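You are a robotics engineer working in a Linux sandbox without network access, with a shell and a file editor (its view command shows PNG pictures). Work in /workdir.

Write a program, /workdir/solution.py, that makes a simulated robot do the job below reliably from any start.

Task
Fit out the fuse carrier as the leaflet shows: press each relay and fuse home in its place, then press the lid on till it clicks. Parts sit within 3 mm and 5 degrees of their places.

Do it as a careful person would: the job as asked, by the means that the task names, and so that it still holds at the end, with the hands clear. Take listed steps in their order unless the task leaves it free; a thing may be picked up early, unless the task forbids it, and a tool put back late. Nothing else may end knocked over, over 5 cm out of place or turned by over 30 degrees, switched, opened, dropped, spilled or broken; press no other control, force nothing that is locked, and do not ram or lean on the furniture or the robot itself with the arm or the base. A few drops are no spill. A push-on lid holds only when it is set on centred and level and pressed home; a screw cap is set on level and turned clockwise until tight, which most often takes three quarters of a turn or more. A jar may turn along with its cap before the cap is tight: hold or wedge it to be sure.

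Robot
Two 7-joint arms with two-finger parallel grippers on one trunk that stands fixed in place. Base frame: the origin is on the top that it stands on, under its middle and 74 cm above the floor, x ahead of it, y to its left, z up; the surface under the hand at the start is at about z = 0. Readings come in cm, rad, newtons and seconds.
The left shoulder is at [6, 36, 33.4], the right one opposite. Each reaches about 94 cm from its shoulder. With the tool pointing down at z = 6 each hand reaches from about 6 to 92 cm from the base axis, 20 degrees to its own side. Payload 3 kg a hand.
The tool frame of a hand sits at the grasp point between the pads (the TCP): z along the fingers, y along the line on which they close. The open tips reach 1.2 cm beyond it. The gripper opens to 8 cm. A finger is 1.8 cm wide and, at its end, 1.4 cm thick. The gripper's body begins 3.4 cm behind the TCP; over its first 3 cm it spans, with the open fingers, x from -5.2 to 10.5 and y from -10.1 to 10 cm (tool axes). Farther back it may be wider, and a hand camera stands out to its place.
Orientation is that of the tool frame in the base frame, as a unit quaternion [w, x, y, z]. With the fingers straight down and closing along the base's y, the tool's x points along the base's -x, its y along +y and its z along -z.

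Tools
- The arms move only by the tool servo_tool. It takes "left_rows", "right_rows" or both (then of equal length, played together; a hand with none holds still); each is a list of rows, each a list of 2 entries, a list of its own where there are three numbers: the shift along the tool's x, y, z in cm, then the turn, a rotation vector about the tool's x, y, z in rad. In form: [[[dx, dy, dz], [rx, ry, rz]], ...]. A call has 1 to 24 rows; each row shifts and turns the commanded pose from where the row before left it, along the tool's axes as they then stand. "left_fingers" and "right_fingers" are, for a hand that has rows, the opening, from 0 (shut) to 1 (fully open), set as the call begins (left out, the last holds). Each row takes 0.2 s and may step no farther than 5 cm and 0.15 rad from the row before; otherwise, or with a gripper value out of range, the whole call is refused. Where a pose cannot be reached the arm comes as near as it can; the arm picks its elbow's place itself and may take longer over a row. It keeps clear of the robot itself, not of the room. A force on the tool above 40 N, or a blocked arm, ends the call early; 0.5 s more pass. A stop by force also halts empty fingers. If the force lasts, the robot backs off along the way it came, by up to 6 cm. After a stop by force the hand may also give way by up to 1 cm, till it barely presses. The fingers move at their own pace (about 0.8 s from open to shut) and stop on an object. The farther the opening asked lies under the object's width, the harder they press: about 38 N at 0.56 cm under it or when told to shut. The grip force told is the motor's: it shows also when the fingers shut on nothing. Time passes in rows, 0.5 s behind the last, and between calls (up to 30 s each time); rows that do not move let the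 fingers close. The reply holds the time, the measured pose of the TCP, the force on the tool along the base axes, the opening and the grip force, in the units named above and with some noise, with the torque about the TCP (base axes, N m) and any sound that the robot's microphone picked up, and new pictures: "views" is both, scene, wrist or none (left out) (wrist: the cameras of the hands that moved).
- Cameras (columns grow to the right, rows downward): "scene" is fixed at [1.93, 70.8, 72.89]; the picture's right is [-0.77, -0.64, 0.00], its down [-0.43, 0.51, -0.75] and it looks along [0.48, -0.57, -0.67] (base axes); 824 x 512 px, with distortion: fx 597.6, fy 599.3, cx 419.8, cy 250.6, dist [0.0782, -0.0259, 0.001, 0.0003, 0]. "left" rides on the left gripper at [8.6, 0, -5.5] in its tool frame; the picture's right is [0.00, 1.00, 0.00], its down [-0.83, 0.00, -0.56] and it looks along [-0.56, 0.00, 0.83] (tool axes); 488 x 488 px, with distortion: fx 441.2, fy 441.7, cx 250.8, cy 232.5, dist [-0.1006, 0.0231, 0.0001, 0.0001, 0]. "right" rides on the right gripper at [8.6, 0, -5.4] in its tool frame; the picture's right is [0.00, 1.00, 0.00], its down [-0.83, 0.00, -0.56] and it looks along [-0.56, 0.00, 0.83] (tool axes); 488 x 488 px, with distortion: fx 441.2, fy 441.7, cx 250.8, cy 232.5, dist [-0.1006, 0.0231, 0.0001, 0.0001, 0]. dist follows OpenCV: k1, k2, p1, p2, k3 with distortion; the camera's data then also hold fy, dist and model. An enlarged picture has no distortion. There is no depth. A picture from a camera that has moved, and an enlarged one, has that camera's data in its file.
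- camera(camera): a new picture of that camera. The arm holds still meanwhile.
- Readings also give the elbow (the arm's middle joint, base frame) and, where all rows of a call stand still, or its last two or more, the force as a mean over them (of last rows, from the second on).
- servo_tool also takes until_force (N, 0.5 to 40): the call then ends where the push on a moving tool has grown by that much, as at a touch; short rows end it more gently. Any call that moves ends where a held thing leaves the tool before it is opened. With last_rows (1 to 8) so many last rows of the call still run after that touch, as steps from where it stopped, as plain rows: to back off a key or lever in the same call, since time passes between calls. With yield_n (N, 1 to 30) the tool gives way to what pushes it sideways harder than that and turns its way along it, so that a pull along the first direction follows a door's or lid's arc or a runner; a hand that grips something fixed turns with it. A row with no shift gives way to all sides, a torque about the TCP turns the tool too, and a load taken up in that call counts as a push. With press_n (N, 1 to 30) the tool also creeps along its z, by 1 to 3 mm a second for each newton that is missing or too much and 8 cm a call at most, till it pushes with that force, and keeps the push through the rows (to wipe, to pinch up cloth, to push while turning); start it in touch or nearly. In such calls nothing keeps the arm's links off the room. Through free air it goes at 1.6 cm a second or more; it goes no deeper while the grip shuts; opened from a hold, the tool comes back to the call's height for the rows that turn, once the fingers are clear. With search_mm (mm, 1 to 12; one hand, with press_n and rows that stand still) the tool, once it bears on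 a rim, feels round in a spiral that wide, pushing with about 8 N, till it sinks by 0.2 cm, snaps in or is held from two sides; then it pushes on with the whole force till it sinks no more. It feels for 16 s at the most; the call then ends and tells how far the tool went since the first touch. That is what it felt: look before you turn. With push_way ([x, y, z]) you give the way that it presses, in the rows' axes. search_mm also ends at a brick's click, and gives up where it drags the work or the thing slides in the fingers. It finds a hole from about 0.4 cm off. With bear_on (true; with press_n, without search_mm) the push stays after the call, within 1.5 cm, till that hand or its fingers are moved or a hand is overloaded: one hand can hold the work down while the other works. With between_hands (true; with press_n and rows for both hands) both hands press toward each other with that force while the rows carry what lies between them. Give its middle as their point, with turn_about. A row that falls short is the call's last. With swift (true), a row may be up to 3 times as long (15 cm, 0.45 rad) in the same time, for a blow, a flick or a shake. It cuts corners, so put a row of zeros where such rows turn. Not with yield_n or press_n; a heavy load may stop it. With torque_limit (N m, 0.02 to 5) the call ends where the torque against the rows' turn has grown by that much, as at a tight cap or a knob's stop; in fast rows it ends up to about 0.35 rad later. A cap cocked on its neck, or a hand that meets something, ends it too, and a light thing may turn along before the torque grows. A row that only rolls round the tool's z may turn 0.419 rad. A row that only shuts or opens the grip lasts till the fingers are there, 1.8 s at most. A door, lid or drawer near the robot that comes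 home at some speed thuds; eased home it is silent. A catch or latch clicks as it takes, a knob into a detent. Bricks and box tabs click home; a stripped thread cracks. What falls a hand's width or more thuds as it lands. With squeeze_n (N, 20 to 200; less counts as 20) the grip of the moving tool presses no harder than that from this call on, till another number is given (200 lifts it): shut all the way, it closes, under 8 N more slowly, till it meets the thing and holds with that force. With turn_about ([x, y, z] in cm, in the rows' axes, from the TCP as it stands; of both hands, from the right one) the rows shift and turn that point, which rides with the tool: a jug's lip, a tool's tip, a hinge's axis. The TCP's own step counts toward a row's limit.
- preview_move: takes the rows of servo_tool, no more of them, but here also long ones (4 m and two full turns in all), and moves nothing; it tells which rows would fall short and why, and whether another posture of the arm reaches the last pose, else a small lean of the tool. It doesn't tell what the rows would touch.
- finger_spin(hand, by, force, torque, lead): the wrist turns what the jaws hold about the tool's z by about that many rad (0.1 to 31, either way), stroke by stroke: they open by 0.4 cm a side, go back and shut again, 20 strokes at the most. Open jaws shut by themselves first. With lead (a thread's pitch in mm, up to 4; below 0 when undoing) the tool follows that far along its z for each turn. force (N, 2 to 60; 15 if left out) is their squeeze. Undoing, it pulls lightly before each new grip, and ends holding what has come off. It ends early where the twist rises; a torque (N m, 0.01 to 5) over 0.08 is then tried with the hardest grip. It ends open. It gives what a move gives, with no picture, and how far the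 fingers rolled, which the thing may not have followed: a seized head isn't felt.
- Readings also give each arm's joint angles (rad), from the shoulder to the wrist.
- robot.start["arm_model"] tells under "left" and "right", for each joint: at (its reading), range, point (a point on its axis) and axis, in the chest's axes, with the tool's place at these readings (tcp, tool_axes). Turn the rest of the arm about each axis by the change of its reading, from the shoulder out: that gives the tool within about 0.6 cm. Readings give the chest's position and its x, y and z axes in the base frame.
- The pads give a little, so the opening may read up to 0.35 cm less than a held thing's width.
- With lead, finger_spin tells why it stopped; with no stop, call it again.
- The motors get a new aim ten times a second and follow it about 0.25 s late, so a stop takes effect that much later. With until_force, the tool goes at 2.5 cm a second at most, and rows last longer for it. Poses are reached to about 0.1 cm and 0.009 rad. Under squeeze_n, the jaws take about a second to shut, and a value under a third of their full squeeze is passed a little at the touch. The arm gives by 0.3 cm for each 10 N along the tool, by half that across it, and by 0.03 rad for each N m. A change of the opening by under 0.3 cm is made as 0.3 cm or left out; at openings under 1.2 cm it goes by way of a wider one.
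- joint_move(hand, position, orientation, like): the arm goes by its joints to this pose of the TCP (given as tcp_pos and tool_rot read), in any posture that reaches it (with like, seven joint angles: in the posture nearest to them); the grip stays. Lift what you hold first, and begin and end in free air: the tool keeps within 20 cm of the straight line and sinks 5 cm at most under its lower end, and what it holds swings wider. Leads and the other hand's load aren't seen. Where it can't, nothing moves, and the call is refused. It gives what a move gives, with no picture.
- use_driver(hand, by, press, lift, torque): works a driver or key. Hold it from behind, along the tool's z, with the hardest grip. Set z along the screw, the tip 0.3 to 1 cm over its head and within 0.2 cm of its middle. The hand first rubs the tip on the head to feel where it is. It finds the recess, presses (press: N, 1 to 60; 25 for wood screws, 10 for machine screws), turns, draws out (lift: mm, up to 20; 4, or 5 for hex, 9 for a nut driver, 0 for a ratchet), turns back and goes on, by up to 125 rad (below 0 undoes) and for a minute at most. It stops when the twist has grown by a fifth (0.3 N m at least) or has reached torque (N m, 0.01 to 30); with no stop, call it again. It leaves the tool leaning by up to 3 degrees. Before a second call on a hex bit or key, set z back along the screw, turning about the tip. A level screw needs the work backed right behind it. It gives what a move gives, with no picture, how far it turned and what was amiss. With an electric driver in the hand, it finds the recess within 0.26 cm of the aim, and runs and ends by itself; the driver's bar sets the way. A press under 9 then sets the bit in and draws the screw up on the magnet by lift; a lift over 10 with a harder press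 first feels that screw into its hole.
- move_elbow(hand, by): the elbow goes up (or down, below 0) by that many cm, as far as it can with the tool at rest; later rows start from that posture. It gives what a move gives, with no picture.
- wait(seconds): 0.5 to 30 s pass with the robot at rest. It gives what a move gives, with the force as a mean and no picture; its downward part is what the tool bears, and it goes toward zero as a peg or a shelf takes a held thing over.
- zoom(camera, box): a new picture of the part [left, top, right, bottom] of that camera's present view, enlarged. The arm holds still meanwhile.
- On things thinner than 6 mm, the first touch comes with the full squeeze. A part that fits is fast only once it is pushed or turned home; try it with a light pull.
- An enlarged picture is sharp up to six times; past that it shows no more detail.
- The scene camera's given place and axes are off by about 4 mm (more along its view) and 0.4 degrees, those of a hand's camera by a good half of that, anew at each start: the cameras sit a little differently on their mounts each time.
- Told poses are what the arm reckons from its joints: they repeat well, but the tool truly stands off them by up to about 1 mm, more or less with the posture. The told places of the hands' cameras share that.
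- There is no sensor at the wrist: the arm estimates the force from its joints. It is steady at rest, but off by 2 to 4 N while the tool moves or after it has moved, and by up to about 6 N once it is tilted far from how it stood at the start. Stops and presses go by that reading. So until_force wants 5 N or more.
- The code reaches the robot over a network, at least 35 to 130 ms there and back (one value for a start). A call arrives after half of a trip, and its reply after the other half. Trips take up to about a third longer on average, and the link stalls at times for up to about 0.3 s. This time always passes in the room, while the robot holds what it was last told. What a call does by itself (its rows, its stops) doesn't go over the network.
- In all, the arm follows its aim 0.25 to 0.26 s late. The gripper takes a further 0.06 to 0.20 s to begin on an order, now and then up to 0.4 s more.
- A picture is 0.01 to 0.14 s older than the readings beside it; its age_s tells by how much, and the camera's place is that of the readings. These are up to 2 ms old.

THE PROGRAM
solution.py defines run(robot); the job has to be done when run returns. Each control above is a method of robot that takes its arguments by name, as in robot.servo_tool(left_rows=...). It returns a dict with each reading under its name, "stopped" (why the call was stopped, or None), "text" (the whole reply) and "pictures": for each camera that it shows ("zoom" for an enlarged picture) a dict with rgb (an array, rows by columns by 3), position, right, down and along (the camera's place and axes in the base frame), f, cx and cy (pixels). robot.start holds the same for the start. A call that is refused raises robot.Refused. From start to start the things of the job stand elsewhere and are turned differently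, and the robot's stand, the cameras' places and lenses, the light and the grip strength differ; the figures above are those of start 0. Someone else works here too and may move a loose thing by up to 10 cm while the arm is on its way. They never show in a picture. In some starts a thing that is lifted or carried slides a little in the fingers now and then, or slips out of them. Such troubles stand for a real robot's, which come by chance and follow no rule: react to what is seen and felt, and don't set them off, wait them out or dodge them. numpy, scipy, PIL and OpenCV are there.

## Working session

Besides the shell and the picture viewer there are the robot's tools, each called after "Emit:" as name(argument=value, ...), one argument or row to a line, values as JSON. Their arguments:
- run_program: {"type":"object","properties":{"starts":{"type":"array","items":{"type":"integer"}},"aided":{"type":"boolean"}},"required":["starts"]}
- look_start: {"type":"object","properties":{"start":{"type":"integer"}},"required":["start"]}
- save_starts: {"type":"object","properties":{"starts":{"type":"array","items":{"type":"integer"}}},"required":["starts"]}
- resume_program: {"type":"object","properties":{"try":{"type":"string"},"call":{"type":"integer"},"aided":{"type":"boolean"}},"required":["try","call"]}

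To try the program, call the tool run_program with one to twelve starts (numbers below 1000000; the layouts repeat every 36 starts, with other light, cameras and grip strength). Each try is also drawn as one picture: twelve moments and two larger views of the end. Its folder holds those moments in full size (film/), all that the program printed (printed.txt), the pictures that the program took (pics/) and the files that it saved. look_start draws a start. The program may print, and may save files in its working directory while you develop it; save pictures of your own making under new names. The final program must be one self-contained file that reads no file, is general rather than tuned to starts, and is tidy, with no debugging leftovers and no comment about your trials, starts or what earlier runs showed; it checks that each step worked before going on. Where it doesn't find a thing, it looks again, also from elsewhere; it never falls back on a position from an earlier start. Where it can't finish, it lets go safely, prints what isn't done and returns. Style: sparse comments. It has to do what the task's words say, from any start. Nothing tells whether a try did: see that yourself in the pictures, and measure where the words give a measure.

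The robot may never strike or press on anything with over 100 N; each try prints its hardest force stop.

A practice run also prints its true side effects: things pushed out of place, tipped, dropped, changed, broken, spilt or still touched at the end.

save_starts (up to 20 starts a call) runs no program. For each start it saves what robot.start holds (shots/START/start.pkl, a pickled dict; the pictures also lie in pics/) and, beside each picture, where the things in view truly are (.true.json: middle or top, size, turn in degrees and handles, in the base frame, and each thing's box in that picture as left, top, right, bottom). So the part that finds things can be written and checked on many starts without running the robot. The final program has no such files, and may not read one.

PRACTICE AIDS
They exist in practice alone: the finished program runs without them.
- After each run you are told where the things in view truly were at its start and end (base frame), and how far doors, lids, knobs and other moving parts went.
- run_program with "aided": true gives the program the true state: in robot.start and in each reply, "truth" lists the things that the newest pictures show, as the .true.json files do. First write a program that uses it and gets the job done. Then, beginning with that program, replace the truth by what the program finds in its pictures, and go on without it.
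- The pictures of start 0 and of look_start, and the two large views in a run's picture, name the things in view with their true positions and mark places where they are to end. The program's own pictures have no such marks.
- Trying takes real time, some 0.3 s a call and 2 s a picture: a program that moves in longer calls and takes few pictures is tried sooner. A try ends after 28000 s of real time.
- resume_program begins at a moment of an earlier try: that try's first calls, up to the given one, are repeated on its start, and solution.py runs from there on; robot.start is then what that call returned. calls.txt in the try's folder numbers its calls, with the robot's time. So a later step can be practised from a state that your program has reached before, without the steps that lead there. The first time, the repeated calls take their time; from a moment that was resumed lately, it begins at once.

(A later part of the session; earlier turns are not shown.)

```bash
cd /workdir && cat src/c_rig.py
```

```text
# ---------------------------------------------------------------- the robot

TABLE = block(BASE, (-200, -200, -50), (200, 200, 0))
WALL = block(BASE, (67, -200, 0), (200, 200, 200))
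POST = [block(BASE, (0, 0, 0), (0, 0, 5), 4.8),
        block(BASE, (-8, -2.4, 9.0), (7.1, 2.4, 10.8)),
        block(shift(-0.3, 0, 10) @ turn(Y, -6.6), (-2.2, -1.5, 0), (2.2, 1.5, 90))]
STILL = [[0.0, 0.0, 0.0], [0.0, 0.0, 0.0]]
FULL_GAP = 8.0


def reading_pose(state, hand):
    w, x, y, z = state[hand + '_tool_rot']
    return pose(state[hand + '_tcp_pos'], Rotation.from_quat([x, y, z, w]).as_matrix())


def steps_between(A, B, step, angle=0.14):
    """Poses along the straight way from A to B, B being the last."""
    D = inv(A) @ B
    d = np.r_[D[:3, 3], rotvec(D)]
    n = max(1, int(np.ceil(max(np.linalg.norm(d[:3]) / step, np.linalg.norm(d[3:]) / angle))))
    return [nudged(A, d * (i + 1) / n) for i in range(n)]


class Rig:
    """The two arms: readings, straight moves, and joint moves that keep clear of all known things."""

    def __init__(self, robot):
        self.robot = robot
        self.state = dict(robot.start)
        self.chain = {hand: Chain(robot.start, hand) for hand in HANDS}
        self.load = {hand: np.zeros((0, 4)) for hand in HANDS}
        self.things = {}
        self.clutter = 28.0
        self.lens = robot.start['pictures']
        self.camera = {hand: inv(self.tool(hand)) @ camera_pose(self.lens[hand]) for hand in HANDS}
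        self.mount = {hand: BASE for hand in HANDS}
        self.tints = {hand: [] for hand in HANDS}
        self.drift = {hand: 0.0 for hand in HANDS}
        self.fixtures = [TABLE, WALL] + POST + [solid for hand in HANDS for solid in self.stand(hand)]

    def stand(self, hand, spare=0.0):
        """The part of an arm that stays in place: foot, column, plate, housing and shoulder."""
        shoulder = pose(self.chain[hand].shoulder)
        foot = shift(*shoulder[:2, 3])
        return [block(foot @ shift(0.5, -0.6 * SIDE[hand]), 0 * Z, 13.2 * Z, 9.2),
                block(foot, 22 * Z, 30 * Z, 7.5 + spare), block(foot, (-16, -9.5, 0), (1, 9.5, 1.6)),
                block(foot, (-14, -7.5, 0), (-2, 7.5, 13), spare), block(shoulder, 0 * Z, 0 * Z, 11 + spare)]

    def call(self, name, **arguments):
        try:
            reply = getattr(self.robot, name)(**arguments)
        except self.robot.Refused as refusal:
            print('   REFUSED', name, refusal, np.array(arguments.get('like', 0)))  #DBG
            raise Setback(f'{name} was refused: {refusal}')
        self.state.update(reply)
        trace(self, name, arguments, reply)  #DBG
        return reply

    def tool(self, hand):
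        return reading_pose(self.state, hand)

    def joints(self, hand):
        return np.array(self.state[hand + '_joint angles'], float)

    def gap(self, hand):
        return self.state[hand + '_finger_gap']

    def force(self, hand):
        return np.array(self.state[hand + '_force'], float)

    def hand(self, hand):
        return np.r_[hand_balls(self.gap(hand)), self.load[hand]]

    def scenery(self, skip=()):
        return self.fixtures + [solid for name, solids in self.things.items() if name not in skip for solid in solids]

    def arm_solids(self, hand, q):
        centres, radii = self.chain[hand].balls(q, np.zeros((0, 4)))
        return (hand_solids(self.chain[hand].tool(q)[0], self.gap(hand))
                + [block(pose(centre), 0 * Z, 0 * Z, radius) for centre, radius in zip(centres[0], radii)])

    def solids(self, hand, skip=()):
        return self.scenery(skip) + self.arm_solids(OTHER[hand], self.joints(OTHER[hand]))

    def look(self, hand, point=None, half=3.3, skip=()):
        """A view from the hand's camera: all it sees, or half cm to each side of the point."""
        lens = self.lens[hand]
        size = len(lens['rgb'])
        centre, reach = np.full(2, size / 2), size / 2
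        if point is not None:
            local = apply(inv(self.tool(hand) @ self.camera[hand]), point)
            ray = local[:2] / max(local[2], 1)
            reach = np.clip(lens['f'] * half / max(local[2], 1), size / 12, size / 2)
            centre = np.clip(ray * (1 + lens['dist'][0] * min(ray @ ray, 1)) * lens['f'] + [lens['cx'], lens['cy']], reach, size - reach)
        picture = self.call('zoom', camera=hand, box=[int(v) for v in (*(centre - reach), *(centre + reach))])['pictures']['zoom']
        tint = white_balance(picture['rgb']) if point is None and len(self.tints[hand]) < 4 else None
        self.tints[hand] += [] if tint is None else [tint]
        view = View(picture, self.mount[hand], np.mean(self.tints[hand] or [1.0], 0))
        solids = hand_solids(self.tool(hand), self.gap(hand))[:4] + self.solids(hand, skip)[1:]
        view.screens = [solid for solid in solids if view.covers(solid)]
        seen(self, hand, picture, view)  #DBG
        return view

    def rows(self, hand, goal, step):
        poses = [self.tool(hand)]
        poses += steps_between(poses[0], goal, step)
        return [[D[:3, 3].tolist(), rotvec(D).tolist()] for D in (inv(a) @ b for a, b in zip(poses, poses[1:]))]

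    def can_reach(self, hand, goal):
        return 'fall short' not in self.call('preview_move', **{hand + '_rows': self.rows(hand, goal, 1.5)[:24]})['text']

    def can_take(self, hand, goal):
        """Whether the robot knows of any posture for that tool pose."""
        D = inv(self.tool(hand)) @ goal
        rows = [[D[:3, 3].tolist(), rotvec(D).tolist()]]
        return 'no clear posture' not in self.call('preview_move', **{hand + '_rows': rows})['text']

    def line(self, hand, goal, step=3.5, gap=None, **options):
        """Straight move of the tool; returns why it stopped early, or None."""
        rows = self.rows(hand, goal, step)
        if gap is not None:
            options[hand + '_fingers'] = gap / FULL_GAP
        for first in range(0, len(rows), 24):
            stopped = self.call('servo_tool', **{hand + '_rows': rows[first:first + 24]}, **options)['stopped']
            if stopped:
                return stopped
        if 'press_n' not in options:
            self.drift[hand] = float(np.clip(self.force(hand)[2], -2, 6))
        return None

    def glide(self, hand, goal, **options):
        """A straight move that has to arrive; rows count from the commanded pose, which a push leaves too deep."""
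        for _ in range(3):
            stopped = self.line(hand, goal, **options)
            miss, angle = gap_between(self.tool(hand), goal)
            if miss < 0.3 or (stopped and 'left the tool' not in stopped):
                break
        if miss > 0.6 or angle > 4:
            raise Setback(f'the {hand} hand fell short by {miss:.1f} cm ({stopped})')

    def fingers(self, hand, gap, **options):
        self.call('servo_tool', **{hand + '_rows': [STILL], hand + '_fingers': gap / FULL_GAP}, **options)
        return self.gap(hand)

    def creep(self, hand, goal):
        """A slow move to the goal that also takes up what the joints' friction leaves over."""
        self.glide(hand, goal, step=1.5)
        for _ in range(2):
            self.call('wait', seconds=0.5)
            miss = inv(self.tool(hand)) @ goal
            if np.linalg.norm(miss[:3, 3]) < 0.07:
                break
            self.line(hand, nudged(self.tool(hand), 0.5 * np.r_[miss[:3, 3], rotvec(miss)]))

    def pushing(self, hand, newtons):
        """The options for a push straight down, on top of what the force read in free air."""
        return {'press_n': min(newtons + self.drift[hand], 30), 'push_way': (-self.tool(hand)[2, :3]).tolist()}

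    def press(self, hand, newtons, rows, **options):
        """Pushes straight down; returns the reply's text."""
        return self.call('servo_tool', **{hand + '_rows': [STILL] * rows}, **self.pushing(hand, newtons), **options)['text']

    def options(self, hand, goal, onward=(), solids=None, balls=None, count=8):
        """Clear postures for the goal, best first, from which the tool can go on through further poses."""
        chain = self.chain[hand]
        solids = self.solids(hand) if solids is None else solids
        balls = self.hand(hand) if balls is None else balls
        large, bulk = balls[balls[:, 3] > 4], balls[balls[:, 3] > 1]
        q = chain.postures(goal)
        cost = chain.strain(q) + (0.35 if len(self.load[hand]) else 0.12) * np.abs(q - self.joints(hand)).max(1)
        for _ in range(count):
            if not np.isfinite(cost).any():
                return
            best, least = q[cost.argmin()], cost.min()
            cost[np.abs(q - best).max(1) < 0.5] = np.inf
            if clearance(*chain.balls(best, balls), solids)[0] < 0.7:
                continue
            track = chain.follow(onward, best) if len(onward) else best[None]
            if track is not None and clearance(*chain.balls(track, large), solids).min() > 0.7:
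                centres, radii = chain.balls(np.r_[[best], track], bulk)
                gap = min(clearance(centres, radii, self.stand(OTHER[hand], 2.0)).min(),
                          clearance(centres[:, -len(bulk):], bulk[:, 3], self.stand(hand, 1.5)).min())
                squeeze = np.interp(gap, (-1.3, -0.5, 0.3, 0.7, 1.2), (9, 5, 2, 0.5, 0))
                yield best, max(least, chain.strain(track).max()) + squeeze

    def waypoints(self, hand, start, end):
        """Postures that may serve on the way between two others."""
        chain, nodes = self.chain[hand], []
        poses = chain.tool([start, end])
        for q, T, other in zip((start, end), poses, poses[::-1]):
            for way, length in itertools.product((Z, -T[:3, 2], unit((30, 0, 45) - T[:3, 3])), (6, 14, 26)):
                track = chain.follow(steps_between(T, pose(way * length) @ T, 4), q)
                nodes += [] if track is None else [track[-1]]
            for height in (4, 9):
                for goal in steps_between(shift(z=height) @ T, shift(z=height) @ other, 15, 0.8):
                    postures = chain.postures(goal)
                    nodes += list(postures[np.argsort(np.abs(postures - q).sum(1) + chain.strain(postures))[:1]])
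        for q1, q2, q7 in itertools.product((-0.7, 0.1, 0.9), (-0.9, -0.4), (start[6], end[6])):
            nodes.append([q1, q2, 0, 1.6 - q2 * 1.2, 0, 1.3, q7])
        rng = np.random.default_rng(0)
        scattered = start + rng.random((40, 7)) * (end - start) + rng.normal(0, 0.3, (40, 7)) - [0, 0.25, 0, 0, 0, 0, 0]
        return np.clip(np.r_[nodes, scattered], chain.low + 0.1, chain.high - 0.1)

    def route(self, hand, end):
        """Postures through which joint moves lead clear of everything to the end posture, or None. A load is carried low."""
        chain, balls = self.chain[hand], self.hand(hand)
        solids = self.solids(hand) + self.stand(OTHER[hand], 1.5)
        start = self.joints(hand)
        ceiling = chain.tool([start, end])[:, 2, 3].max() + 5 if len(self.load[hand]) else np.inf

        def gaps(q):
            centres, radii = chain.balls(q, balls)
            return np.c_[clearance(centres, radii, solids), (centres[..., 2] - radii).min(1) - self.clutter]

        def is_clear(a, b):
            along = gaps(np.linspace(a, b, 3 + int(np.abs(b - a).max() / 0.04)))
            return (along.min(0) > np.minimum(np.minimum(along[0], along[-1]) - 0.3, 2.0)).all()

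        def overshoot(a, b):
            q = np.linspace(a, b, 5)
            return np.maximum(chain.tool(q)[:, 2, 3].reshape(q.shape[:-1]).max(0) - ceiling, 0)

        if overshoot(start, end) < 3 and is_clear(start, end):
            return [end]
        nodes = self.waypoints(hand, start, end)
        nodes = np.r_[[start, end], nodes[gaps(nodes).min(1) > 2.5]]
        length, checked = np.abs(nodes[:, None] - nodes).max(2) + 0.5 + 0.15 * overshoot(nodes[:, None], nodes[None]), set()
        for _ in range(150):
            before = dijkstra(length, indices=0, return_predecessors=True)[1]
            if before[1] < 0:
                break
            way = [1]
            while way[0]:
                way.insert(0, before[way[0]])
            for edge in zip(way, way[1:]):
                if edge not in checked and not is_clear(*nodes[list(edge)]):
                    length[edge] = np.inf
                    break
                checked.add(edge)
            else:
                return list(nodes[way[1:]])
        return None

    def swing(self, hand, q):
        """A joint move, in halves where the tool would stray too far or the robot finds no way for a single one."""
        start = self.joints(hand)
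        poses = self.chain[hand].tool(np.linspace(start, q, 13))
        p = poses[:, :3, 3]
        if np.linalg.norm(p - np.linspace(p[0], p[-1], 13), axis=1).max() < 15 and p[:, 2].min() > min(p[[0, -1], 2]) - 3.5:
            x, y, z, w = Rotation.from_matrix(poses[-1, :3, :3]).as_quat().tolist()
            try:
                reply = self.call('joint_move', hand=hand, position=p[-1].tolist(), orientation=[w, x, y, z], like=q.tolist())
            except Setback:
                if np.abs(q - start).max() < 0.4:
                    if not self.can_reach(hand, poses[-1]):
                        raise
                    return self.glide(hand, poses[-1], until_force=15)
            else:
                if reply['stopped'] or gap_between(self.tool(hand), poses[-1])[0] > 1.5:
                    raise Setback(f'the {hand} arm did not arrive ({reply["stopped"]})')
                if np.abs(self.joints(hand) - q).max() > 1.0:
                    raise Setback(f'the {hand} arm took another posture')
                return None
        self.swing(hand, (start + q) / 2)
        return self.swing(hand, q)

    def travel(self, hand, goal, onward=(), skip=(), like=None):
        """Brings the tool to the goal by a clear way, in the given posture or the best one."""
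        why, tries = 'no clear way', 0
        if not all(self.can_take(hand, T) for T in [goal, *onward[-1:]]):
            raise Setback(f'the {hand} arm has no posture for that place')
        for q, _ in self.options(hand, goal, onward, self.solids(hand, skip)) if like is None else [(like, 0)]:
            try:
                way = self.route(hand, q)
                for via in way or ():
                    self.swing(hand, via)
                if way:
                    return
            except Setback as setback:
                why, tries = setback, tries + 1
                if self.state['stopped'] or tries > 2:
                    break
        raise Setback(f'the {hand} arm could not travel: {why}')
```

```bash
cd /workdir && cat src/h_scout.py src/g_grips.py
```

```text
# ---------------------------------------------------------------- finding things

SURVEY = [(37, 6), (19, 20), (34, 39)]
SEARCH = [(30, 0), (42, 22), (42, -22), (16, 16), (16, -16), (26, 44), (26, -44), (46, 44), (46, -44),
          (3, 15), (3, -15), (12, 56), (12, -56), (58, 30), (58, -30), (36, 64), (36, -64)]
SURE, LIKELY = 0.62, 0.42
PARKED = np.array([-2.1, 0, 1.2, 2.0, 0, 1.7, 0])


class Scout(Rig):
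    """Finds the things on the bench and keeps track of them."""

    def __init__(self, robot):
        super().__init__(robot)
        self.parts = make_parts()
        self.carrier = self.lid = self.holder = self.held = self.grasp = None
        self.sights = []

    def supports(self):
        return self.things['carrier'] + self.things['racks'] + self.things.get('lid', [])[:1]

    def socket(self, part):
        return self.carrier @ part.seat

    def socketed(self, part):
        """Whether the part was last seen with its pins in its socket."""
        if part.pose is None:
            return False
        off = inv(self.socket(part)) @ part.pose
        return (np.abs(off[:3, 3]) < (0.4, 0.4, 0.8)).all() and min(gap_between(off, way)[1] for way in part.twins) < 10

    def note_carrier(self, T):
        self.carrier = T
        self.things.update(carrier=carrier_solids(T), racks=rack_solids(T))

    def note_lid(self, T):
        self.lid = T
        self.things['lid'] = [] if T is None else lid_solids(T)

    def note(self, part, T, leads=()):
        part.pose, part.leads = T, list(leads) if T is None else [apply(T, part.middle)]
        rough = [block(pose(lead), (-2.2, -2.2, -1.5), (2.2, 2.2, part.half[0])) for lead in part.leads[:1]]
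        self.things[part.name] = rough if T is None else part.solids(T)

    def park(self, hand):
        """Swings the arm out to its side, with the shoulder's housing turned away from the bench's middle."""
        goal = self.chain[hand].tool(PARKED)[0]
        if gap_between(self.tool(hand), goal)[0] > 3:
            try:
                self.travel(hand, goal, like=PARKED)
            except Setback:
                self.travel(hand, goal)

    def aimed(self, hand, point, away, yaw, pitch):
        """The tool pose from which the camera has the point a little above the middle of its picture."""
        T = hand_down((0, 0, 0), yaw, pitch)
        return pose(point - apply(T @ self.camera[hand], (0, -0.08 * away, away))) @ T

    def watch(self, point, away):
        """Brings a camera to where it sees the point, from another side than lately; returns its hand."""
        around = point + np.array([(x, y, 0) for x in (-1.3, 0, 1.3) for y in (-1.3, 0, 1.3)])
        screens = [solid for solid in self.scenery()[1:] if distance(point, solid) > 0]
        choices = []
        for hand, yaw, pitch in itertools.product(HANDS, range(0, 360, 30), (8, 25)):
            goal = self.aimed(hand, point, away, yaw, pitch)
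            eye = apply(goal, self.camera[hand][:3, 3])
            cost = (6 * hidden(around, eye, screens).mean() + 0.02 * pitch + 0.02 * np.linalg.norm(goal[:3, 3] - self.tool(hand)[:3, 3])
                    + 3 * sum(np.linalg.norm(eye - old) < 0.4 * away for old in self.sights))
            for _, strain in itertools.islice(self.options(hand, goal, solids=self.scenery(), count=2), 1):
                choices.append((cost + strain, hand, goal, eye))
        for _, hand, goal, eye in sorted(choices, key=lambda choice: choice[0])[:3]:
            try:
                self.park(OTHER[hand])
                self.travel(hand, goal)
                self.sights.append(eye)
                return hand
            except Setback as setback:
                print(setback)
        return None

    def survey(self):
        """Calibrates both cameras and finds the carrier, the leaflet, the lid and about where the parts are."""
        views = []
        for hand in HANDS:
            self.line(hand, shift(z=max(40 - self.tool(hand)[2, 3], 0.1)) @ self.tool(hand), gap=6.4)
        for hand in HANDS:
            self.park(OTHER[hand])
            for x, y in SURVEY:
                self.travel(hand, self.aimed(hand, np.array([x, SIDE[hand] * y, 0]), 48, 0, 30))
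                if self.mount[hand] is BASE:
                    self.mount[hand] = pose(find_mount(self.look(hand), self.tool(hand), self.gap(hand)))
                    self.fingers(hand, 0)
                views.append(self.look(hand))
        carrier, leaflet = CARRIER_WORDS.search(views, CARRIER_TOP), find_leaflet(views)
        for x, y in SEARCH:
            if carrier is not None and leaflet is not None:
                break
            hand = self.watch(np.array([x, y, 0.0]), 52)
            views += [self.look(hand)] if hand else []
            carrier = CARRIER_WORDS.search(views[-1:], CARRIER_TOP) if carrier is None else carrier
            leaflet = find_leaflet(views) if leaflet is None else leaflet
        if carrier is None:
            raise DeadEnd('the carrier was not found')
        self.note_carrier(carrier)
        self.things['leaflet'] = [] if leaflet is None else leaflet_solids(leaflet)
        self.note_lid(LID_WORDS.search(views, LID_TOP))
        self.clutter = 5.0
        for view in views:
            view.screens += self.things['leaflet']
            for part in self.parts:
                self.glimpse(part, view)

    def glimpse(self, part, view, keen=False):
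        """Updates about where the part may be; returns the spots that this view offers."""
        screens, view.screens = view.screens, [s for s in view.screens if not any(s is own for own in self.things.get(part.name, ()))]
        spots = part.spots(view, self.supports(), keen)
        if part.pose is None or not any(np.linalg.norm(spot - part.leads[0]) < 2 for spot in spots):
            unseen = [lead for lead in part.leads if not view.shows(lead + np.r_[np.eye(3), -np.eye(3)[:2]], 8).all()]
            if part.pose is None or not unseen:
                self.note(part, None, spots[:2] + unseen + spots[2:])
        view.screens = screens
        return spots

    def examine(self, hand, part, spots, bar=SURE, keen=False):
        """Looks closely at the spots till the part is at one of them with a rating above the bar."""
        for spot in spots[:3]:
            view = self.look(hand, spot, 3.6, skip=[part.name])
            pixels = sorted(part.blobs(view, keen), key=lambda p: np.linalg.norm(p - view.project(spot)))
            fits = [part.locate(view, pixel, self.supports()) for pixel in pixels[:1 + keen]]
            if np.linalg.norm(spot - apply(self.socket(part), part.middle)) < 3:
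                fits.append(part.in_socket(view, self.socket(part)))
            fits = [fit for fit in fits if min(distance(apply(fit[0], part.middle), solid) for solid in self.fixtures) > 0]
            T, rating = max(fits, key=lambda fit: fit[1], default=(None, 0))
            T is None or report('examine', self, part, view, T, rating)  #DBG
            if rating > bar:
                self.note(part, T)
                part.view = view
                return True
            if part.pose is None:
                rest = [lead for lead in part.leads if np.linalg.norm(lead - spot) > 2]
                self.note(part, None, rest + [spot] * bool(rating > LIKELY))
        return False

    def check_lid(self, view):
        """Follows the lid, should it have been moved."""
        view.screens = [s for s in view.screens if not any(s is own for own in self.things['lid'])]
        known = self.lid is not None
        if known and LID_WORDS.match(view, self.lid, 0.7, 0.15, (-2, 0, 2))[0] > 0.55:
            return
        found = LID_WORDS.search([view], LID_TOP)
        if found is not None or (known and view.shows(apply(self.lid, LID_WORDS.words[:, :3] * [1, 1, 0] + 0.1 * Z), 15).all()):
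            self.note_lid(found)

    def find(self, part):
        """Measures where the part and its neighbours lie now."""
        self.sights, places = [], [(np.array([x, y, 1.0]), 44) for x, y in SEARCH * 2]
        last = part.leads[0] if part.leads else self.carrier[:3, 3]
        places.sort(key=lambda place: np.linalg.norm(place[0] - last))
        places = [(last, 40)] + places[::2] + places[1::2]
        for tries in range(len(places) + 4):
            point, away = (part.leads[0], 28) if part.leads and tries % 3 < 2 else places.pop(0) if places else (last, 28)
            hand = self.watch(point, away)
            if hand is None:
                continue
            if self.gap(hand) > 1:
                self.fingers(hand, 0)
            view = self.look(hand)
            self.check_lid(view)
            spots = {other: self.glimpse(other, view, other is part and tries > 0) for other in self.parts if not other.seated}
            if self.examine(hand, part, spots.pop(part), SURE if tries < 3 else LIKELY, tries > 0):
                for other in spots:
                    self.examine(hand, other, [spot for spot in spots[other] if np.linalg.norm(spot - part.leads[0]) < 14])
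                return
        raise DeadEnd(f'the {part.name} was not found')

# ---------------------------------------------------------------- grips

PAD = np.array([(x, 0, z) for x in np.linspace(-0.8, 0.8, 9) for z in np.linspace(-0.45, 1.15, 9)])
Grip = collections.namedtuple('Grip', 'cost pose width opening')


def pad_area(part, grips, axis):
    """For tool poses in the part's frame, the smaller of the areas on which the two pads meet its body."""
    areas = []
    for side in (-1, 1):
        off = np.abs(moved(grips, PAD + side * part.half[axis] * Y) - Z * part.height / 2)
        areas.append((ramp(off[..., 1 - axis] - part.half[1 - axis], 0.05, -0.15)
                      * ramp(off[..., 2] - part.height / 2, 0.05, -0.15)).sum(1) * 0.04)
    return np.minimum(*areas)


def pick_grips(part):
    """Ways to take the loose part: costs, tool poses in its frame, widths and openings, as arrays."""
    T, found = part.pose, []
    heights = apply(T, part.corners)[:, 2]
    levels = np.arange(heights.min() + 0.2, heights.max() - 0.3, 0.33)
    angles = np.array(list(itertools.product((-20, -15, -10, -5, 0, 10, 20, 30, 40, 50), (0, -8, 8, -17, 17), (0, -12, 12))))
    turns = np.array([turn(Y, pitch) @ turn(X, lean) @ turn(Z, skew) @ shift(z=-0.8) for pitch, lean, skew in angles])
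    for axis, side in itertools.product(np.flatnonzero(np.abs(T[2, :2]) < 0.7), (1, -1)):
        close, width = side * BASE[axis, :3], 2 * part.half[axis]
        down = min((s * way for way in (BASE[1 - axis, :3], Z) for s in (1, -1)), key=lambda way: T[2, :3] @ way)
        square = pose(part.middle, np.c_[np.cross(close, down), close, down])
        for along, level in itertools.product((0, -0.35, 0.35, -0.7, 0.7, -1.05, 1.05), levels):
            poses = square @ shift(along) @ turns
            lowest = moved(T @ poses, hand_balls(width + 1)[:64, :3])[..., 2].min(1)
            poses[:, :3, 3] += (level - lowest)[:, None] * T[2, :3]
            area = pad_area(part, poses, axis)
            cost = (1.2 / (area + 0.01) + np.abs(angles) @ [0.012, 0.07, 0.06] + 0.2 * abs(along)
                    + 0.4 * (level < 0.3) + 3 * np.maximum(poses[:, :3, 2] @ T[2, :3] + 0.75, 0))
            found += [(cost[area > 0.3] + extra, poses[area > 0.3], np.tile((width, width + spare), ((area > 0.3).sum(), 1)))
                      for spare, extra in ((1.6, 0), (1.0, 0.4), (0.6, 1.2))]
    return [np.concatenate(column) for column in zip(*found)]


def seat_grips(part):
    """Ways to hold the part from above for pressing it in, the best first."""
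    grips = []
    for yaw, height, pitch, along in itertools.product((0, 90, 180, 270), (-0.4, -0.1, 0.2), (0, -12, 12, -24, 24), (0, -0.4, 0.4)):
        axis = int(yaw % 180 == 0)
        T = hand_down((0, 0, part.height + height - 0.8), yaw, pitch) @ shift(along, 0, -0.8)
        cost = 2.5 / (pad_area(part, T[None], axis)[0] + 0.01) + 0.06 * abs(pitch) + abs(along)
        grips += [Grip(cost + extra, T, 2 * part.half[axis], 2 * part.half[axis] + spare) for spare, extra in ((1.3, 0), (0.8, 0.3))]
    return sorted(grips, key=lambda grip: grip.cost)


def hands_apart(giver, giver_gap, takers, taker_gap):
    """The least gap between the giving hand and each taking hand that comes in along its own axis."""
    poses = np.asarray(takers)[:, None] @ np.array([shift(z=-d) for d in (0, 0.8, 1.6, 3)])
    balls, solids = hand_balls(taker_gap), hand_solids(giver, giver_gap)
    return hand_clearance(poses, balls, solids).min(1)
```

```bash
cd /workdir && cat src/i_plan.py
```

```text
# ---------------------------------------------------------------- planning

Pick = collections.namedtuple('Pick', 'cost hand goal back width opening')
Drag = collections.namedtuple('Drag', 'cost hand goal back move opening')
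DETOUR = 3.0


def crowding(gap):
    """The cost of passing obstacles by that gap."""
    return np.interp(gap, (0.15, 0.3, 0.6, 1.2), (3.0, 1.5, 0.5, 0.0))


def descents(goals, ways):
    """For each goal, poses along its way up from it, the last being 7 cm higher."""
    paths = np.repeat(goals[:, None], 6, 1)
    paths[..., :3, 3] += (ways / ways[:, 2:])[:, None] * np.array([0, 0.7, 1.5, 2.7, 4.5, 7])[:, None]
    return paths


class Planner(Scout):
    """Chooses grips and places that keep both arms clear of everything."""

    def __init__(self, robot):
        super().__init__(robot)
        self.failures = []

    def strain(self, hand, start, end, gap, skip=()):
        """How awkward the best posture is for a straight move of the hand, or None if there is none."""
        options = self.options(hand, start, steps_between(start, end, 3), self.scenery(skip), hand_balls(gap), count=4)
        return min((strain for _, strain in itertools.islice(options, 2)), default=None)

    def shyness(self, hand, goal):
        """A cost for poses like those that have failed."""
        gaps = [gap_between(goal, failed) for other, failed in self.failures if other == hand]
        return sum(0.2 + 2.3 * np.exp(-(degrees / 16) ** 2) for cm, degrees in gaps if cm < 2.5)

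    def seating_cost(self, hand, part, grip, width):
        """The cost of pressing the part in with the tool at that pose in its frame, or None if that cannot be done."""
        goal = self.socket(part) @ grip
        way = np.array([shift(z=z) @ goal for z in (0, 1, 2.5, 4.5)])
        gap = hand_clearance(way, hand_balls(width + 0.3), self.scenery([part.name])).min()
        strain = self.strain(hand, way[-1], goal, width, [part.name]) if gap > 0.1 and grip[2, 2] < -0.8 else None
        return None if strain is None else strain + 0.3 * crowding(gap) + self.shyness(hand, goal)

    def takeover(self, giver, part, grip, width, known):
        """The best grip for the other hand on a part that the giver holds with its tool at that pose in the part's frame."""
        apart = np.full(len(part.grips), -1.0)
        for opening in {taker.opening for taker in part.grips}:
            some = [i for i, taker in enumerate(part.grips) if taker.opening == opening]
            apart[some] = hands_apart(grip, width, [part.grips[i].pose for i in some], opening)
        costs = np.array([taker.cost for taker in part.grips]) + 1.5 * crowding(apart + 0.3)
        best = None
        for i in [i for i in np.argsort(costs) if apart[i] > 0.25][:40]:
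            if best and costs[i] > best.cost:
                break
            taker, key = part.grips[i], (giver, i)
            if key not in known:
                known[key] = self.seating_cost(OTHER[giver], part, taker.pose, taker.width)
            if known[key] is not None and (not best or costs[i] + known[key] < best.cost):
                best = taker._replace(cost=costs[i] + known[key])
        return best

    def clear_picks(self, part):
        """Yields grips on the loose part that the hand can come down to, the best first."""
        costs, grips, sizes = pick_grips(part)
        body = hand_balls(3)[64:]
        looms = (grips[:, 2, :3] @ body[:, :3].T + body[:, 3]).max(1) + grips[:, 2, 3] - part.height
        upright = (grips[:, 2, 2] < -0.9) & (grips[:, 2, 3] > 1.6)
        direct = (looms < 2.9) | upright
        costs = costs + DETOUR * ~direct
        order, heap = np.argsort(costs), []
        solids = [solid for solid in self.scenery([part.name])[1:] if distance(part.leads[0], solid) < 32]
        for batch in np.array_split(order, len(order) // 500 + 1):
            while heap and heap[0][0] < costs[batch[0]]:
                yield heapq.heappop(heap)[2:]
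            for opening in np.unique(sizes[batch, 1]):
                balls, some = hand_balls(opening), batch[sizes[batch, 1] == opening]
                goals = part.pose @ grips[some]
                clear = ((hand_clearance(goals, balls, solids) > 0.15) & (hand_clearance(goals, balls[64:], [TABLE]) > 0.6)
                         & (hand_clearance(goals, balls[:64], part.solids(part.pose)) > 0.1))
                some, goals = some[clear], goals[clear]
                for j, ways in enumerate((-goals[:, :3, 2], np.tile(Z, (len(goals), 1))) if len(some) else ()):
                    paths = descents(goals, ways)
                    gaps = hand_clearance(paths, balls, solids).min(1)
                    gaps[hand_clearance(paths[:, 1:4], balls[:64], part.solids(part.pose)).min(1) < 0.1] = 0
                    for i, path, gap in zip(some[gaps > 0.15], paths[gaps > 0.15], gaps[gaps > 0.15]):
                        cost = costs[i] + crowding(gap) + 0.05 * j
                        heapq.heappush(heap, (cost, (i, j), Pick(cost, None, path[0], path[-1], *sizes[i]), direct[i], upright[i]))
        while heap:
            yield heapq.heappop(heap)[2:]

    def plan_pick(self, part, hands=HANDS):
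        """The best way to pick the part up, or None."""
        best, strains, seatings, known, checks = None, {}, {}, {}, 0
        for pick, direct, upright in self.clear_picks(part):
            if len(strains) > 240 or (best and (pick.cost > best.cost - 0.4 or checks > 24)):
                break
            for hand in hands:
                key = hand, tuple(pick.goal[:3, :3].round(2).ravel()), tuple(pick.back[:2, 3].round() // 3)
                if key not in strains:
                    strains[key] = self.strain(hand, pick.back, pick.goal, pick.opening, [part.name])
                if strains[key] is None:
                    continue
                cost, grip = pick.cost + strains[key] + self.shyness(hand, pick.goal), inv(part.pose) @ pick.goal
                if upright:
                    key += (round(grip[2, 3], 1),)
                    if key not in seatings:
                        seatings[key] = self.seating_cost(hand, part, grip, pick.width)
                    cost += 2 * DETOUR if seatings[key] is None else seatings[key] - 1
                elif direct and (not best or cost < best.cost):
                    taker = self.takeover(hand, part, grip, pick.width, known)
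                    cost, checks = cost + (min(0.6 * taker.cost - 1, DETOUR) if taker else DETOUR), checks + 1
                if not best or cost < best.cost:
                    best = pick._replace(cost=cost, hand=hand)
        return best

    def plan_meeting(self, giver, part, taker):
        """A pose for the part in free air where both hands hold it at ease, and the giver's posture."""
        grip, side, best = inv(self.grasp), SIDE[giver], (np.inf, None, None)
        across = grip[:2, 2] if np.linalg.norm(grip[:2, 2]) > 0.3 else grip[:2, 0]
        facing = turn(Z, -90 * side - heading(across))
        low = [block(BASE, (-99, -99, 0), (99, 99, self.clutter + 1))]
        for tilt, (x, y, z), yaw in itertools.product((30, 15, 50, 75), ((27, 0, 19), (33, 0, 22), (24, -9, 21), (24, 9, 21), (30, 0, 32)), (-30, 0, -55)):
            T = flat(x, y, yaw * side, z) @ turn(X, tilt * side) @ facing
            goal, other = T @ grip, T @ taker.pose
            for q, strain in itertools.islice(self.options(giver, goal, [goal @ shift(z=-3), goal @ shift(z=-7)], self.scenery() + low, count=3), 1):
                solids = self.scenery() + low + self.arm_solids(giver, q)
                for _, more in itertools.islice(self.options(OTHER[giver], other @ shift(z=-7), [other @ shift(z=-3), other], solids,
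                                                             hand_balls(taker.opening), count=3), 1):
                    cost = strain + more + 0.03 * z + self.shyness(giver, goal)
                    best = min(best, (cost, T, q), key=lambda choice: choice[0])
        return best[1:]

    def plan_put_down(self, hand, part):
        """A tool pose that lays the held part on a free patch of the bench, from where it is easy to take."""
        rests = [rest @ way for rest in part.rests for way in part.turns]
        rest = min(rests, key=lambda T: (T @ inv(self.grasp))[2, 2] - 0.35 * (abs(T[2, 2]) < 0.5 and part.half @ np.abs(T[2, :2]) < 1.45))
        rest = shift(*-apply(rest, part.middle)[:2], 0.05 - apply(rest, part.corners)[:, 2].min()) @ rest
        laying = rest @ inv(self.grasp)
        laying[2, 3] += max(0.1 - hand_clearance(laying, hand_balls(self.gap(hand) + 1.5), [TABLE]), 0)
        retake = hand_down((0, 0, 1.7), heading(rest[:3, 2]), -15)
        solids, here, choices = self.scenery([part.name])[1:], self.tool(hand)[:2, 3], []
        for x, y in itertools.product(range(12, 50, 3), range(-54, 55, 3)):
            room = min(distance(np.array([x, y, 1.0]), solid) for solid in solids)
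            if room > 3.5:
                spots = np.array([flat(x, y, yaw) for yaw in range(0, 360, 30)])
                gaps, later = (hand_clearance(spots @ T, hand_balls(5), solids) for T in (laying, retake))
                costs = (0.02 * np.linalg.norm(here - (x, y)) + 0.03 * abs(x - 34) + 0.4 * max(5.5 - room, 0)
                         + crowding(0.4 * gaps) + 2 * crowding(0.4 * later))
                choices += list(zip(costs[gaps > 0.8], spots[gaps > 0.8]))
        best, found = (np.inf, None), 0
        for cost, spot in sorted(choices, key=lambda choice: choice[0]):
            if found > 40 or cost > best[0] - 1:
                break
            strain = self.strain(hand, shift(z=7) @ spot @ laying, spot @ laying, 5)
            found += strain is not None
            if strain is not None and cost + strain < best[0]:
                again = [self.strain(other, shift(z=7) @ spot @ retake, spot @ retake, 5) for other in HANDS]
                cost += strain + min((s for s in again if s is not None), default=9) + self.shyness(hand, spot @ laying)
                best = min(best, (cost, spot @ laying), key=lambda choice: choice[0])
        return best[1]

    def plan_push(self, point):
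        """The hand and its pose for pushing straight down with the tool at that point."""
        best = np.inf, None
        for hand, yaw in itertools.product(HANDS, range(0, 360, 45)):
            goal = hand_down(point, yaw)
            strain = self.strain(hand, shift(z=5) @ goal, goal, 0)
            if strain is not None:
                cost = strain + np.dot(gap_between(self.tool(hand), goal), (0.02, 0.003)) + self.shyness(hand, goal)
                best = min(best, (cost, (hand, goal)), key=lambda choice: choice[0])
        if best[1] is None:
            raise Setback('no hand can push there')
        return best[1]

    def drag_moves(self, part, solids):
        """Shifts along the bench, by direction and length, and the cost of ending there; it is infinite where the part is blocked."""
        shifts = np.array([[pose(turn(Z, angle)[:3, 0] * length) for length in np.arange(1, 22.1, 1.5)] for angle in range(0, 360, 15)])
        room = hand_clearance(shifts @ part.pose, np.c_[part.skin, np.zeros(len(part.skin))], solids)
        free = np.minimum.accumulate(room, 1) > min(part.room(part.pose, solids), 0.5) - 0.12
        lying = part.levelled(part.pose)
        yaw = heading(lying[:3, 2 if abs(lying[2, 2]) < 0.5 else 0])
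        retakes = np.array([hand_down((*part.leads[0][:2], 1.65), yaw + side, pitch) for side in (0, 180) for pitch in (-15, 0, 25)])
        ease = (hand_clearance(shifts[free][:, None] @ retakes, hand_balls(4.5), solids) - [0, 0.1, 0.3, 0.1, 0.1, 0.3]).max(1)
        moves, costs = shifts[free][:, :3, 3], np.full(free.shape, np.inf)
        costs[free] = (np.interp(ease, (-3, 0.3, 0.6, 1.2, 2.4), (16, 9, 3, 1, 0)) + 0.15 * np.linalg.norm(moves, axis=1)
                       + np.maximum(8 - (part.leads[0] + moves)[:, 0], 0) + 0.3 * crowding(room[free]))
        costs[:, 0] += 6
        return shifts, costs - 0.3 * np.minimum(room[:, :1], 1)

    def drag_grips(self, part, solids):
        """Yields poses with the shut fingertips on the part, and poses from which to come down to them; the best first."""
        T, sizes = part.pose, np.array([*part.half, part.height / 2])
        up = np.abs(T[2, :3]).argmax()
        top = part.middle + np.sign(T[2, up]) * sizes * BASE[up, :3]
        plain = list(itertools.product(range(0, 360, 10), (0, -8, -16, -24, 15, 25, 35), (0, -12, 12), *3 * [(0,)]))
        odd = np.random.default_rng(0).uniform((0, -34, -28, -1, -1, -1), (360, 56, 28, 1, 1, 1), (60000, 6))
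        angles, offsets = np.hsplit(np.r_[plain, odd], 2)
        offsets = np.clip(1.1 * offsets, -0.72, 0.72) * sizes * (np.arange(3) != up)
        goals = np.tile(BASE, (len(angles), 1, 1))
        goals[:, :3, :3] = Rotation.from_euler('ZYX', angles + [0, 180, 0], degrees=True).as_matrix()
        corners = np.c_[np.clip(angles[:, 1:] / 6, -1, 1) * [-0.8, 1.2], np.full(len(angles), TIP)]
        goals[:, :3, 3] = apply(T, top + offsets) - np.einsum('nij,nj->ni', goals[:, :3, :3], corners)
        costs = np.abs(angles) @ [0, 0.03, 0.1] + 1.4 * np.linalg.norm(offsets, axis=1)
        balls, heap, sink = hand_balls(0), [], shift(z=2 * sizes[up] - apply(T, top)[2])
        for some in np.array_split(np.argsort(costs), len(costs) // 600):
            while heap and heap[0][0] < costs[some[0]]:
                yield heapq.heappop(heap)[2:]
            above = hand_clearance(sink @ goals[some], balls[64:], [TABLE])
            clear = (above > 0.3) & (hand_clearance(goals[some], balls, solids) > 0.2)
            some, above = some[clear], above[clear]
            for j, ways in enumerate((np.tile(Z, (len(some), 1)), -goals[some, :3, 2])) if len(some) else ():
                paths = descents(goals[some], ways)
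                gaps = hand_clearance(paths, balls, solids).min(1)
                totals = costs[some] + 0.1 * j + crowding(gaps) + 0.4 * crowding(above)
                for i, cost, path in zip(some[gaps > 0.2], totals[gaps > 0.2], paths[gaps > 0.2]):
                    heapq.heappush(heap, (cost, (i, j), cost, path[0], path[-1]))
        while heap:
            yield heapq.heappop(heap)[2:]

    def plan_drag(self, part, hands=HANDS):
        """The best way to slide the part into the open under the shut fingertips, or None."""
        solids = [solid for solid in self.scenery([part.name])[1:] if distance(part.leads[0], solid) < 48]
        shifts, ends = self.drag_moves(part, solids)
        free, best, tried = np.isfinite(ends), None, set()
        for cost, goal, back in self.drag_grips(part, solids):
            key = tuple((goal[:2, :3] * 7).round().ravel())
            if not free.any() or len(tried) > 450 or (best and cost + ends.min() + len(tried) / 80 > best.cost - 0.4):
                break
            able = [hand for hand in hands if key not in tried and self.strain(hand, back, goal, 0, [part.name]) is not None]
            tried.add(key)
            if not able:
                continue
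            gaps = np.zeros(free.shape)
            gaps[free] = hand_clearance(shifts[free] @ goal, hand_balls(0), solids)
            gaps = np.minimum.accumulate(gaps, 1)
            costs = np.where(gaps > 0.2, cost + ends + 0.5 * crowding(gaps), np.inf)
            for i in np.argsort(costs.min(1))[:3]:
                end, total = shifts[i, costs[i].argmin()] @ goal, costs[i].min()
                if total > (best.cost if best else 99) or hand_clearance(descents(end[None], Z[None]), hand_balls(0), solids).min() < 0.2:
                    continue
                onward = steps_between(back, goal, 3) + steps_between(goal, end, 3) + [shift(z=7) @ end]
                for hand in able:
                    for _, strain in itertools.islice(self.options(hand, back, onward, solids, hand_balls(0), count=4), 1):
                        strain += self.shyness(hand, goal) + 0.02 * min(gap_between(self.tool(hand), goal)[1], 40)
                        drag = Drag(total + strain, hand, goal, back, end[:3, 3] - goal[:3, 3], 0)
                        best = drag if not best or drag.cost < best.cost else best
        return best
```

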